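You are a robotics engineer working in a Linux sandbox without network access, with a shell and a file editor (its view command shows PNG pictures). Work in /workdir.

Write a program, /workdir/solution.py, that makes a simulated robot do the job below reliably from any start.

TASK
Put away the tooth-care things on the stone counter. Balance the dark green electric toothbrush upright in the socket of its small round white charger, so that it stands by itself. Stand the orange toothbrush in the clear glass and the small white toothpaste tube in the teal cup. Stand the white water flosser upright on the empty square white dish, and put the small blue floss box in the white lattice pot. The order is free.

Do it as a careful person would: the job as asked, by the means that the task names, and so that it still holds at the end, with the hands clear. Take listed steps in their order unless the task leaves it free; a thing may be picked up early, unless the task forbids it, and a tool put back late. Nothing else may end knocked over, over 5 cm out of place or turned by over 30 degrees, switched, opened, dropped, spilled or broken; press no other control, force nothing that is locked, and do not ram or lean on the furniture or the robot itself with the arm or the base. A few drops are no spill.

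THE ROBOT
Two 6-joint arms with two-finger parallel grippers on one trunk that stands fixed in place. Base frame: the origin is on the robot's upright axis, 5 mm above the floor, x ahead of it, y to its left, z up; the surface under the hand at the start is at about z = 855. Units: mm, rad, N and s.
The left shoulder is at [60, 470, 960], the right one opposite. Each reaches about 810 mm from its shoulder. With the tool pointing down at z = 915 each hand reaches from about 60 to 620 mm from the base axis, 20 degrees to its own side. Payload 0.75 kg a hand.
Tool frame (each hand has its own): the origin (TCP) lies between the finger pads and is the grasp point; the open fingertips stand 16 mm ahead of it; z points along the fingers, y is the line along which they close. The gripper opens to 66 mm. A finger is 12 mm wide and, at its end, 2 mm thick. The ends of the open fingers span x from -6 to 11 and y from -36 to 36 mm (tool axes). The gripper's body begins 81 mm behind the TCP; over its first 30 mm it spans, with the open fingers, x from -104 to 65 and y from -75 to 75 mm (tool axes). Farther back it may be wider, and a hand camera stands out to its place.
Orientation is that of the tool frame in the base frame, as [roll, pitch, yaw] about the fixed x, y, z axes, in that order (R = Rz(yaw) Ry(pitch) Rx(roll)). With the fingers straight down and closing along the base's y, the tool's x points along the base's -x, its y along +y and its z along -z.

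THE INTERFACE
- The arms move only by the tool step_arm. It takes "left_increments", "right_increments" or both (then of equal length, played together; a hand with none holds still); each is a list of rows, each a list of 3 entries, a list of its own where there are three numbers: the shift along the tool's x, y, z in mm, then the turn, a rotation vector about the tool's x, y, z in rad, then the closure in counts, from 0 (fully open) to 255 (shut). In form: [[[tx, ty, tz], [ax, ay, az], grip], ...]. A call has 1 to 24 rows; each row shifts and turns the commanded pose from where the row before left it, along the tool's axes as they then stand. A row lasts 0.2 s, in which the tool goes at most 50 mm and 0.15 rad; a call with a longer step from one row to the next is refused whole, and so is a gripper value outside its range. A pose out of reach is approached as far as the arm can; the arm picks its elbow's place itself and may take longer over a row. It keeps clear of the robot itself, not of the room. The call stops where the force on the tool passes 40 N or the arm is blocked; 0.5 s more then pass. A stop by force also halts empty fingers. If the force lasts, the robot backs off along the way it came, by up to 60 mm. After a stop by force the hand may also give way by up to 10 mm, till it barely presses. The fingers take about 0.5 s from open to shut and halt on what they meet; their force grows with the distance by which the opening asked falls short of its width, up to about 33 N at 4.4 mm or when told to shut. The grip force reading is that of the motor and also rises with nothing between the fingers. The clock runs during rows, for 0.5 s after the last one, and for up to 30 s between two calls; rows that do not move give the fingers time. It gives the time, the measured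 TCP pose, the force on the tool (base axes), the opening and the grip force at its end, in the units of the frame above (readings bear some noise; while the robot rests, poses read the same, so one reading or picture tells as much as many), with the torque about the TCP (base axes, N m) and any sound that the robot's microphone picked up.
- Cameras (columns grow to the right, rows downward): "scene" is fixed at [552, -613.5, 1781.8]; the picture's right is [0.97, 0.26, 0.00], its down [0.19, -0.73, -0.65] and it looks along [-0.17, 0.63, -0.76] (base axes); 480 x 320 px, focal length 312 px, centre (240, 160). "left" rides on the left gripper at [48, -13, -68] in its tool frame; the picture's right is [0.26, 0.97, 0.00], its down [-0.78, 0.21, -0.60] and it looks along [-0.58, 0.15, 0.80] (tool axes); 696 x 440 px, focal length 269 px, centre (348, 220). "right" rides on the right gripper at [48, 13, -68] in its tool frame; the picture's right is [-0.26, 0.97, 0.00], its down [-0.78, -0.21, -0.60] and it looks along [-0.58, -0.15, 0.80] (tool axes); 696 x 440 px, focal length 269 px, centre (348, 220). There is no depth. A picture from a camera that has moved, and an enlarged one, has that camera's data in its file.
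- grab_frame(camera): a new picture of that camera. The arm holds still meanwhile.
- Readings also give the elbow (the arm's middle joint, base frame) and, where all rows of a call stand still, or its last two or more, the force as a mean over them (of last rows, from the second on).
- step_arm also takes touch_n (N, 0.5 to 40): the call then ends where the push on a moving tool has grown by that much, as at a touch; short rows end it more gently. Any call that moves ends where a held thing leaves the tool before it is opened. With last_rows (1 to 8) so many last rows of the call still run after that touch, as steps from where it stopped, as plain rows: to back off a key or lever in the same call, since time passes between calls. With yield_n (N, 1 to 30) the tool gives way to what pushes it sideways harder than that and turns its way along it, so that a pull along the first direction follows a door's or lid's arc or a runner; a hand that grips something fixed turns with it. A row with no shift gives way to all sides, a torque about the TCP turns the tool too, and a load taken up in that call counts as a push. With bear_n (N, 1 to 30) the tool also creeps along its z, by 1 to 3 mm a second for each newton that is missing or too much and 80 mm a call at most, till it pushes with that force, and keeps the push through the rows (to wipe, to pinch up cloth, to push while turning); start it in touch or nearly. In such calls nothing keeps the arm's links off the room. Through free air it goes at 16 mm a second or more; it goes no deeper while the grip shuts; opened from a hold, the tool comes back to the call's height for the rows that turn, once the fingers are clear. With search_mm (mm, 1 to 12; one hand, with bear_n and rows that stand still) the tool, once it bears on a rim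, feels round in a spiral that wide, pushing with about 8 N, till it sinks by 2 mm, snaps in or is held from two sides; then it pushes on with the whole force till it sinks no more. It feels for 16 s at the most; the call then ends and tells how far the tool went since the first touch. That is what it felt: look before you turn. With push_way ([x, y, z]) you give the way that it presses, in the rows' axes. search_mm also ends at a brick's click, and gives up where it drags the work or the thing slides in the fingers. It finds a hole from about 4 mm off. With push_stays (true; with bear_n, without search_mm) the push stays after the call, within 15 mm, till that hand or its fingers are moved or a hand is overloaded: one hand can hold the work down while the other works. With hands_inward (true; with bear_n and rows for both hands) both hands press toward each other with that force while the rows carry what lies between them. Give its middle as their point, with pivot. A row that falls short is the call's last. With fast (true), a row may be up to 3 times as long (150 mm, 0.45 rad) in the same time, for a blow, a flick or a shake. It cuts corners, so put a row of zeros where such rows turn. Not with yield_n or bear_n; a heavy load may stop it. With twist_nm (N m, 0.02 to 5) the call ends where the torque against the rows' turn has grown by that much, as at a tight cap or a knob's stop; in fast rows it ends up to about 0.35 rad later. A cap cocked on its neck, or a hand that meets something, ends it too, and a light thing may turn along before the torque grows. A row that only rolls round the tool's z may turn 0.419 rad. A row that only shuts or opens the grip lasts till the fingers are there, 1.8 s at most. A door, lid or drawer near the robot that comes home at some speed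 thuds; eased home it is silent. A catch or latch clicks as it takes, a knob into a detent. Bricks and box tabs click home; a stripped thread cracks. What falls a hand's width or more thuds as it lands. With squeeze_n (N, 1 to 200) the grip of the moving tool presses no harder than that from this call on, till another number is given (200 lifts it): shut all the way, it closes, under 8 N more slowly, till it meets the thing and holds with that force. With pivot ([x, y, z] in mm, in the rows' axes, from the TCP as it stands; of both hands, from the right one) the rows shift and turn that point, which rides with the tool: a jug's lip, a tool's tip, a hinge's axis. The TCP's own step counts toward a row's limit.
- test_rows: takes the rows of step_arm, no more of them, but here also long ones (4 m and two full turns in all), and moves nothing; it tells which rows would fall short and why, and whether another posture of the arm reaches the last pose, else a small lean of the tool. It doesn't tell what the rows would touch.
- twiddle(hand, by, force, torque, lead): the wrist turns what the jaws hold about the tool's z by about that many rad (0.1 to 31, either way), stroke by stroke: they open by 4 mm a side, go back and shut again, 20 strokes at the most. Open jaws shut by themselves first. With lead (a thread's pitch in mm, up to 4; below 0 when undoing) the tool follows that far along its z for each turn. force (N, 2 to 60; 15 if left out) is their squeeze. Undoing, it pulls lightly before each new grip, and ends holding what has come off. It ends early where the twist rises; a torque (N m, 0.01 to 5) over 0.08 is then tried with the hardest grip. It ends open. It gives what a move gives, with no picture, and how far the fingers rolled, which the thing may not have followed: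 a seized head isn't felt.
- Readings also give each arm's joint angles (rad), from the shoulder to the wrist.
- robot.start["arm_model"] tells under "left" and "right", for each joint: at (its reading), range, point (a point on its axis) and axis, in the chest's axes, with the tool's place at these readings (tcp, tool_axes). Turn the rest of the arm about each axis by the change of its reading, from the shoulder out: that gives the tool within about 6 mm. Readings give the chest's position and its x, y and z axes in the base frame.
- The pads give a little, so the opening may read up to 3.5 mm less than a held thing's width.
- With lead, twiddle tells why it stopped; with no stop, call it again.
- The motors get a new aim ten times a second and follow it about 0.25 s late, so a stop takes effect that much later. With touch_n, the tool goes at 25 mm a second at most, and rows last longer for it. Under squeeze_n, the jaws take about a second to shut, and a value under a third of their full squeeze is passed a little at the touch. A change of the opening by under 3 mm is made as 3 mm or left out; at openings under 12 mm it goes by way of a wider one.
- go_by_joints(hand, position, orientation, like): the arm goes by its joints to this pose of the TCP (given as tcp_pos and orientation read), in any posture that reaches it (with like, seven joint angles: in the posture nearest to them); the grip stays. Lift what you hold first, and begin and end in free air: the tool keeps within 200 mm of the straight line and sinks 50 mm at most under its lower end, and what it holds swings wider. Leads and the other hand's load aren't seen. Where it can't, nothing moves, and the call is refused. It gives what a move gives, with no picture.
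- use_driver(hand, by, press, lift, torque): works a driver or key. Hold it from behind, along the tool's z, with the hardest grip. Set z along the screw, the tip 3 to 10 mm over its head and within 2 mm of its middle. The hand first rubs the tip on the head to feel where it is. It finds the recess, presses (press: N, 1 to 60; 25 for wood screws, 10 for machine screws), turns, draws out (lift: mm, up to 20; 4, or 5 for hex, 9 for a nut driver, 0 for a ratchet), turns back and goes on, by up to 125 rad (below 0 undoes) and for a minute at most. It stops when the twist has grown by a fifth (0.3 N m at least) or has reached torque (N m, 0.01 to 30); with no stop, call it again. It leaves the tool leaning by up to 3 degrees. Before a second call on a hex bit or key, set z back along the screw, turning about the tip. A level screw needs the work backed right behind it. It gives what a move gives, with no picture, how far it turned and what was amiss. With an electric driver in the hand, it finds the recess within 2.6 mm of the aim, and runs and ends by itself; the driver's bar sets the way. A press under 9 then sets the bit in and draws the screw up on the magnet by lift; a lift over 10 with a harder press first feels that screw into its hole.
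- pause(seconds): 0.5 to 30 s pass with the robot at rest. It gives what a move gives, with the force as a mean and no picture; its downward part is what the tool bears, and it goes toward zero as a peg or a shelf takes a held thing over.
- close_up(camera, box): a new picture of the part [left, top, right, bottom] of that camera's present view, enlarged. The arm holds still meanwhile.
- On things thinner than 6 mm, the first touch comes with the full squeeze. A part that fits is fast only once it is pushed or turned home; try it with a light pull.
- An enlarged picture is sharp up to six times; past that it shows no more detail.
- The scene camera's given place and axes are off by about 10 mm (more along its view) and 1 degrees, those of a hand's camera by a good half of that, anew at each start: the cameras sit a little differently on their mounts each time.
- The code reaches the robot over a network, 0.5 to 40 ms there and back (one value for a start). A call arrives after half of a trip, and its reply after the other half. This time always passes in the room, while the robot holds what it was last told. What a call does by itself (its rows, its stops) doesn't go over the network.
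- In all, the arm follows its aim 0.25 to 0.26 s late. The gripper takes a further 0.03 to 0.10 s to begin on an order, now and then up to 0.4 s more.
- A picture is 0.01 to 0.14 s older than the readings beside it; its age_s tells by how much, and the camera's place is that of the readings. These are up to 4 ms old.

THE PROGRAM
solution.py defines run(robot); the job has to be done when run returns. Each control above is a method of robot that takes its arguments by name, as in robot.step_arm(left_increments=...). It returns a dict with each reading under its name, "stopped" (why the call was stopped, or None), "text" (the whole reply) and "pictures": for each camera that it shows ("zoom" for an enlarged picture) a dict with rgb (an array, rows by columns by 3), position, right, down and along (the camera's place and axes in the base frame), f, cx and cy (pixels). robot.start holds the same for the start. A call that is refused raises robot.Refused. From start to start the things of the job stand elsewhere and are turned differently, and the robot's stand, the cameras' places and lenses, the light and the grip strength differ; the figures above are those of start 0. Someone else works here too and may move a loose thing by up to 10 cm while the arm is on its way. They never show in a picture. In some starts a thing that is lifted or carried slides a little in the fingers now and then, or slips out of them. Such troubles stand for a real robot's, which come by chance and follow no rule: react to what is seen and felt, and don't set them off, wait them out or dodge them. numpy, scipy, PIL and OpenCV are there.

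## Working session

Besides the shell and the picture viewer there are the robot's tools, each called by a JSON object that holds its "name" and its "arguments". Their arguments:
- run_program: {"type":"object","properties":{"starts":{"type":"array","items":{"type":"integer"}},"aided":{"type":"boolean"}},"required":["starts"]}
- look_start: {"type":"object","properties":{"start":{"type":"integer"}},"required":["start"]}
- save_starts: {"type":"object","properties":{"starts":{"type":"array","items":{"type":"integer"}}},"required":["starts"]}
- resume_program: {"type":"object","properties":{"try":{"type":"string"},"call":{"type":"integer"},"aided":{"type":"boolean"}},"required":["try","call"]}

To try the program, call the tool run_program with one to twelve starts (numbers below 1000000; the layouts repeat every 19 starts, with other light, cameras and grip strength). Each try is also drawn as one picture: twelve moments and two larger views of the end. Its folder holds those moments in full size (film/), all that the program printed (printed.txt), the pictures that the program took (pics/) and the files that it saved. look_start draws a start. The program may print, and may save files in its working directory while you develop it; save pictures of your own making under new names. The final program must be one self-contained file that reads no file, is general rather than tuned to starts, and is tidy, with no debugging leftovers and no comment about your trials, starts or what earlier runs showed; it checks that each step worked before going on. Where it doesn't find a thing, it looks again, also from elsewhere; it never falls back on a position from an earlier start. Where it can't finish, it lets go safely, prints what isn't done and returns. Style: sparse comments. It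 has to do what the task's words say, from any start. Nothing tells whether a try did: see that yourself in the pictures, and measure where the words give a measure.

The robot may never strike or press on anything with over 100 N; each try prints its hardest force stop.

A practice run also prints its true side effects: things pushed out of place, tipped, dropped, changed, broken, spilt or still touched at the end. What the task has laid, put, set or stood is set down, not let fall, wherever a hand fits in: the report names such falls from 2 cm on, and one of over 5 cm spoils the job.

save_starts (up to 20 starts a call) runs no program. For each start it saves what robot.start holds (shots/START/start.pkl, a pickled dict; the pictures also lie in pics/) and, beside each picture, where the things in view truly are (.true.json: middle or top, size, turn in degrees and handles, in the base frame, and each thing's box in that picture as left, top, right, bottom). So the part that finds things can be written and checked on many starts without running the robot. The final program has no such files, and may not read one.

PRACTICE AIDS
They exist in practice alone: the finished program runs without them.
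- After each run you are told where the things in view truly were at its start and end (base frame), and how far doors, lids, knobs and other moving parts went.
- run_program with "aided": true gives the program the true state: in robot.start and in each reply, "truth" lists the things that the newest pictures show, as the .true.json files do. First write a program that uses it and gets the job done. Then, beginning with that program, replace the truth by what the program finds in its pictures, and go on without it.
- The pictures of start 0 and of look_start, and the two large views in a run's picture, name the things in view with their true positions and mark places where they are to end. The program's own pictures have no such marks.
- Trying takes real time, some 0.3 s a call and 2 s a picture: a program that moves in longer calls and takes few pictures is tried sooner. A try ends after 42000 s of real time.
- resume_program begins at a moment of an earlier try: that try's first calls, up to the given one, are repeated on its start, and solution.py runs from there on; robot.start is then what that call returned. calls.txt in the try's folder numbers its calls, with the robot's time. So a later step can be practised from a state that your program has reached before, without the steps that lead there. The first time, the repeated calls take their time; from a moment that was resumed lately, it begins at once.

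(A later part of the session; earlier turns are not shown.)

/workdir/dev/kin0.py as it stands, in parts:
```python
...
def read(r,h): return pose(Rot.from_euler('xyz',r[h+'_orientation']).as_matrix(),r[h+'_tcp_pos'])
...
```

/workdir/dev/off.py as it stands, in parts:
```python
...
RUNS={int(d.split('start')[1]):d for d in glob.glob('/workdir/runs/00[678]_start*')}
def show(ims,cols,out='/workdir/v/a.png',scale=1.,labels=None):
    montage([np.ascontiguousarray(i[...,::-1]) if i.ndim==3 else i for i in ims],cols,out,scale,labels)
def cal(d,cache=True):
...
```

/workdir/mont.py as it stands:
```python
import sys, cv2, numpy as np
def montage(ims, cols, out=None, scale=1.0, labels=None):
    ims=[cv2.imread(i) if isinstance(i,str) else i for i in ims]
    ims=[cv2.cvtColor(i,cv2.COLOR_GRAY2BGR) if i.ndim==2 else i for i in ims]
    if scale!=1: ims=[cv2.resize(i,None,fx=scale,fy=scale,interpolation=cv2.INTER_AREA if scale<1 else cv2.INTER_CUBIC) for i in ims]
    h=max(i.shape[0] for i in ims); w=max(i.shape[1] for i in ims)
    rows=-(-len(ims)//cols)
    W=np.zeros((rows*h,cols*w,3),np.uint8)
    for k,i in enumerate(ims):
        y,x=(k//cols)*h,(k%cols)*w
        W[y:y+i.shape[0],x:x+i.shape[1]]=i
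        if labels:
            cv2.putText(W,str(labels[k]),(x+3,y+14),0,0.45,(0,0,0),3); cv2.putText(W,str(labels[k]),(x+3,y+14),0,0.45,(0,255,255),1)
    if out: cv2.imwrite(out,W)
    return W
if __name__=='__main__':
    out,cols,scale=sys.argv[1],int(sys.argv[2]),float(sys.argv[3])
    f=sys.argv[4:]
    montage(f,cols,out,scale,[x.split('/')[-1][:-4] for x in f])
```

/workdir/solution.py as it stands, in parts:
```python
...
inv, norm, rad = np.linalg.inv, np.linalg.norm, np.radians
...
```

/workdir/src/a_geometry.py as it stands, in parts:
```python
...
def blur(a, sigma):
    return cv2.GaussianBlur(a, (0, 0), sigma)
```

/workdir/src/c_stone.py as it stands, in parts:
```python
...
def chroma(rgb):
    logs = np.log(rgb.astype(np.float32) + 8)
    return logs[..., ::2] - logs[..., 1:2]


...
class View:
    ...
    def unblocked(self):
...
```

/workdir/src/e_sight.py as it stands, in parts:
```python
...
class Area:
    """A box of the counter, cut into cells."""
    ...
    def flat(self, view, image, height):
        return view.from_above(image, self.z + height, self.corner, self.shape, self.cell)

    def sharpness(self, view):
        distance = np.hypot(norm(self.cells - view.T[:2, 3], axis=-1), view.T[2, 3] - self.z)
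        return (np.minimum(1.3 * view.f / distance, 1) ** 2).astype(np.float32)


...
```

View /workdir/v/a.png

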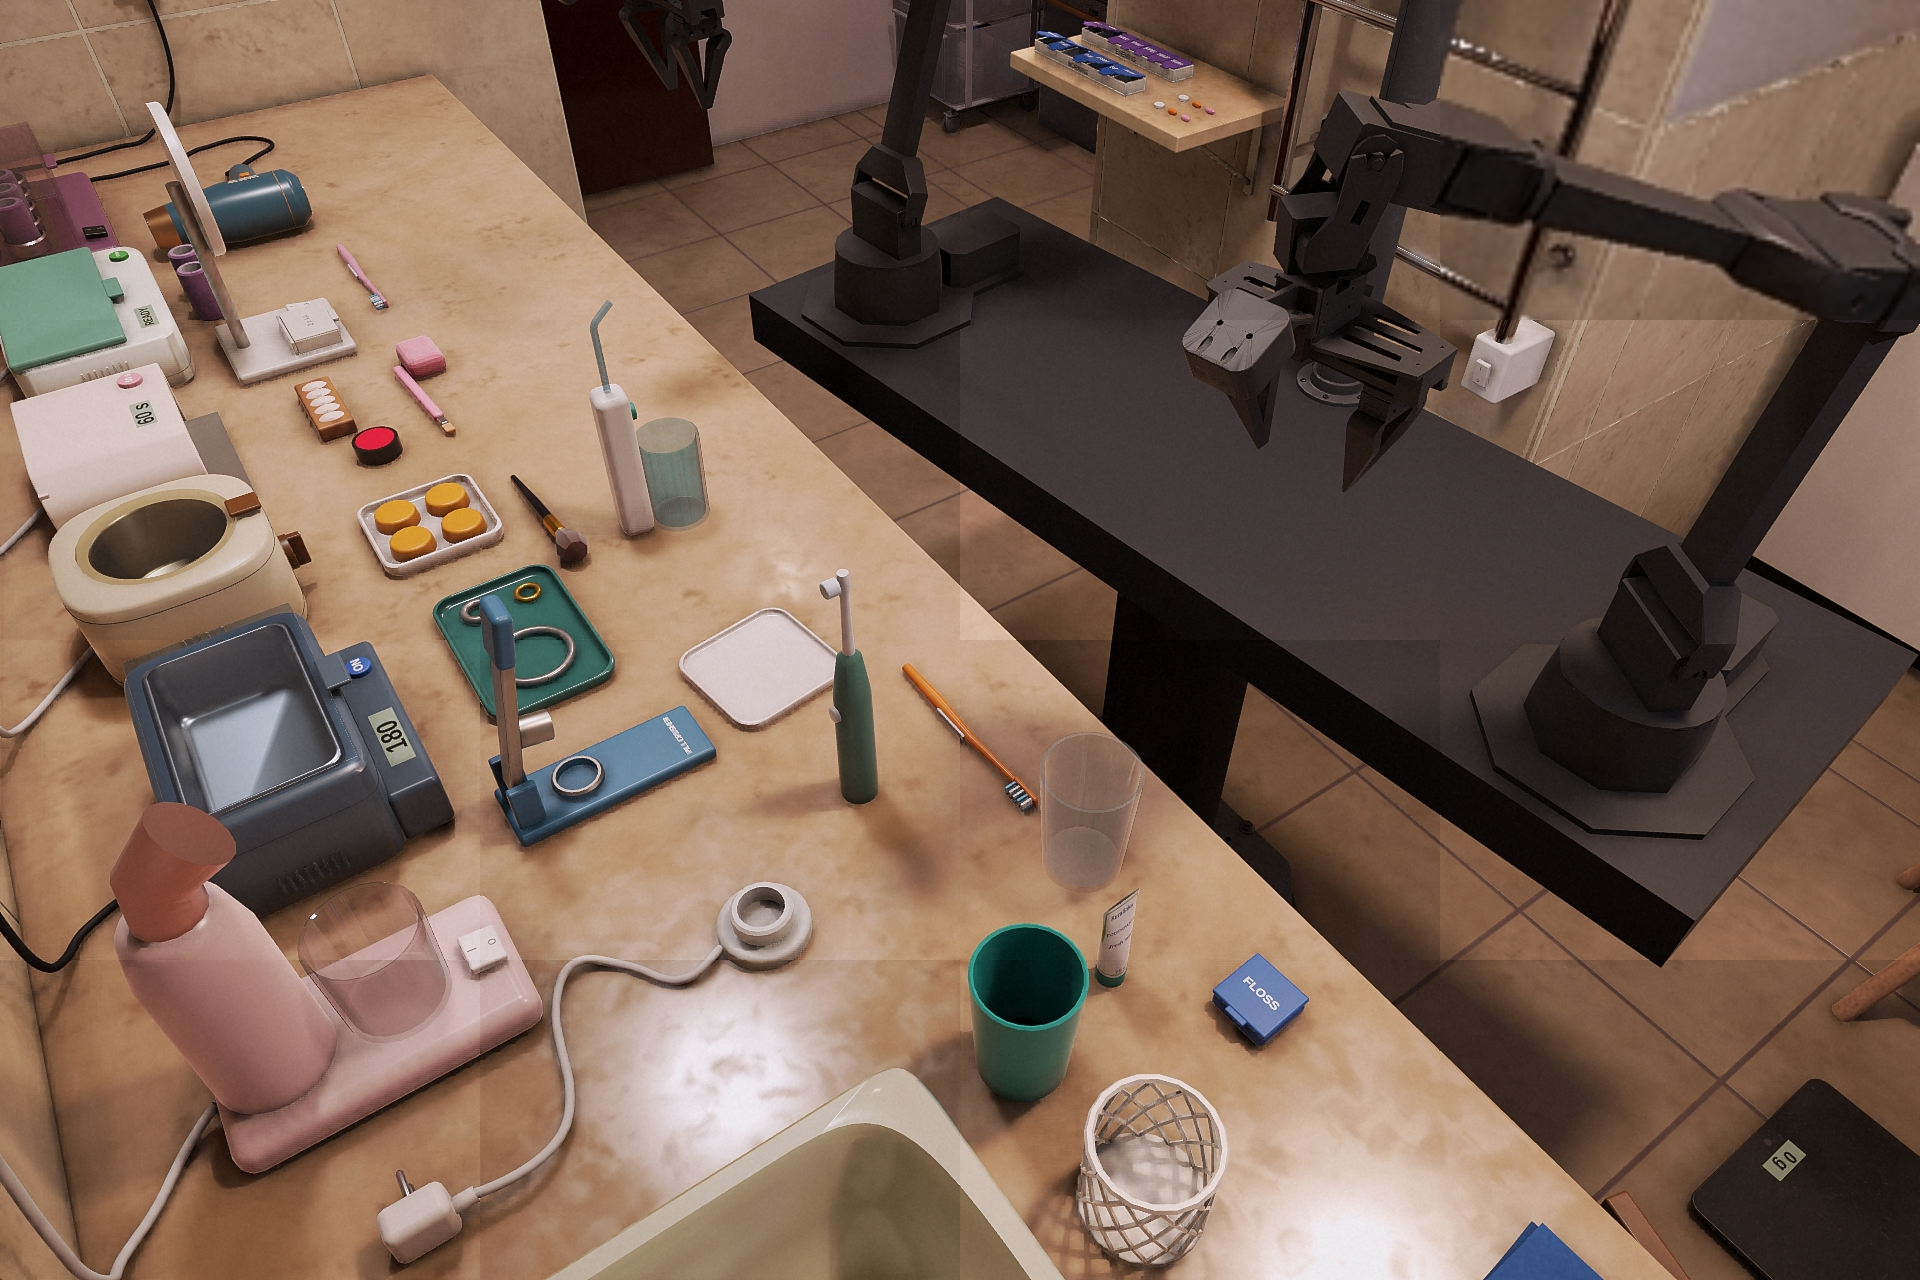

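```bash
cd /workdir && df -h . | tail -1; du -sh runs; ls runs/008_start35/pics | head -5; head -5 runs/008_start35/calls.txt | cut -c1-200; cat > dev/t19.py <<'E'
exec(open('/workdir/dev/off.py').read())
ims=[]
for k in (19,21,24,27,29,31,33,36):
    tr,arms,ov,stone,views,zooms=cal(RUNS[k]); th=pickle.load(open(RUNS[k]+'/things.pkl','rb'))
    area=Area(stone.z,np.array([100,-900]),np.array([960,900]),4.)
    tot=np.zeros((*area.shape,2),np.float32)
    for v in [ov]+views:
        free=v.unblocked()
        like=(norm(chroma(blur(v.rgb.astype(np.float32),1.))-v.tint,axis=-1)<.13)&(v.rgb[...,0]>45)
        tot+=area.flat(v,blur(cv2.merge([like*free,free]),1.),0)*area.sharpness(v)[...,None]
    b=tot[...,0]/(tot[...,1]+.02)
    im=area.flat(ov,ov.rgb,0)
    g=np.dstack([(b*255).astype(np.uint8)]*3); g[b<.3,0]=120
    ims+=[im[::-1,::-1],g[::-1,::-1]]
show(ims,4)
E
python3 dev/t19.py
```

```text
/dev/vda        252G  5.1G   77G   7% /
3.7G	runs
000_left.json
000_left.png
000_right.json
000_right.png
000_scene.json
1 0.1 s close_up
2 0.1 s close_up
3 0.1 s close_up
4 0.2 s close_up
5 0.2 s close_up
```

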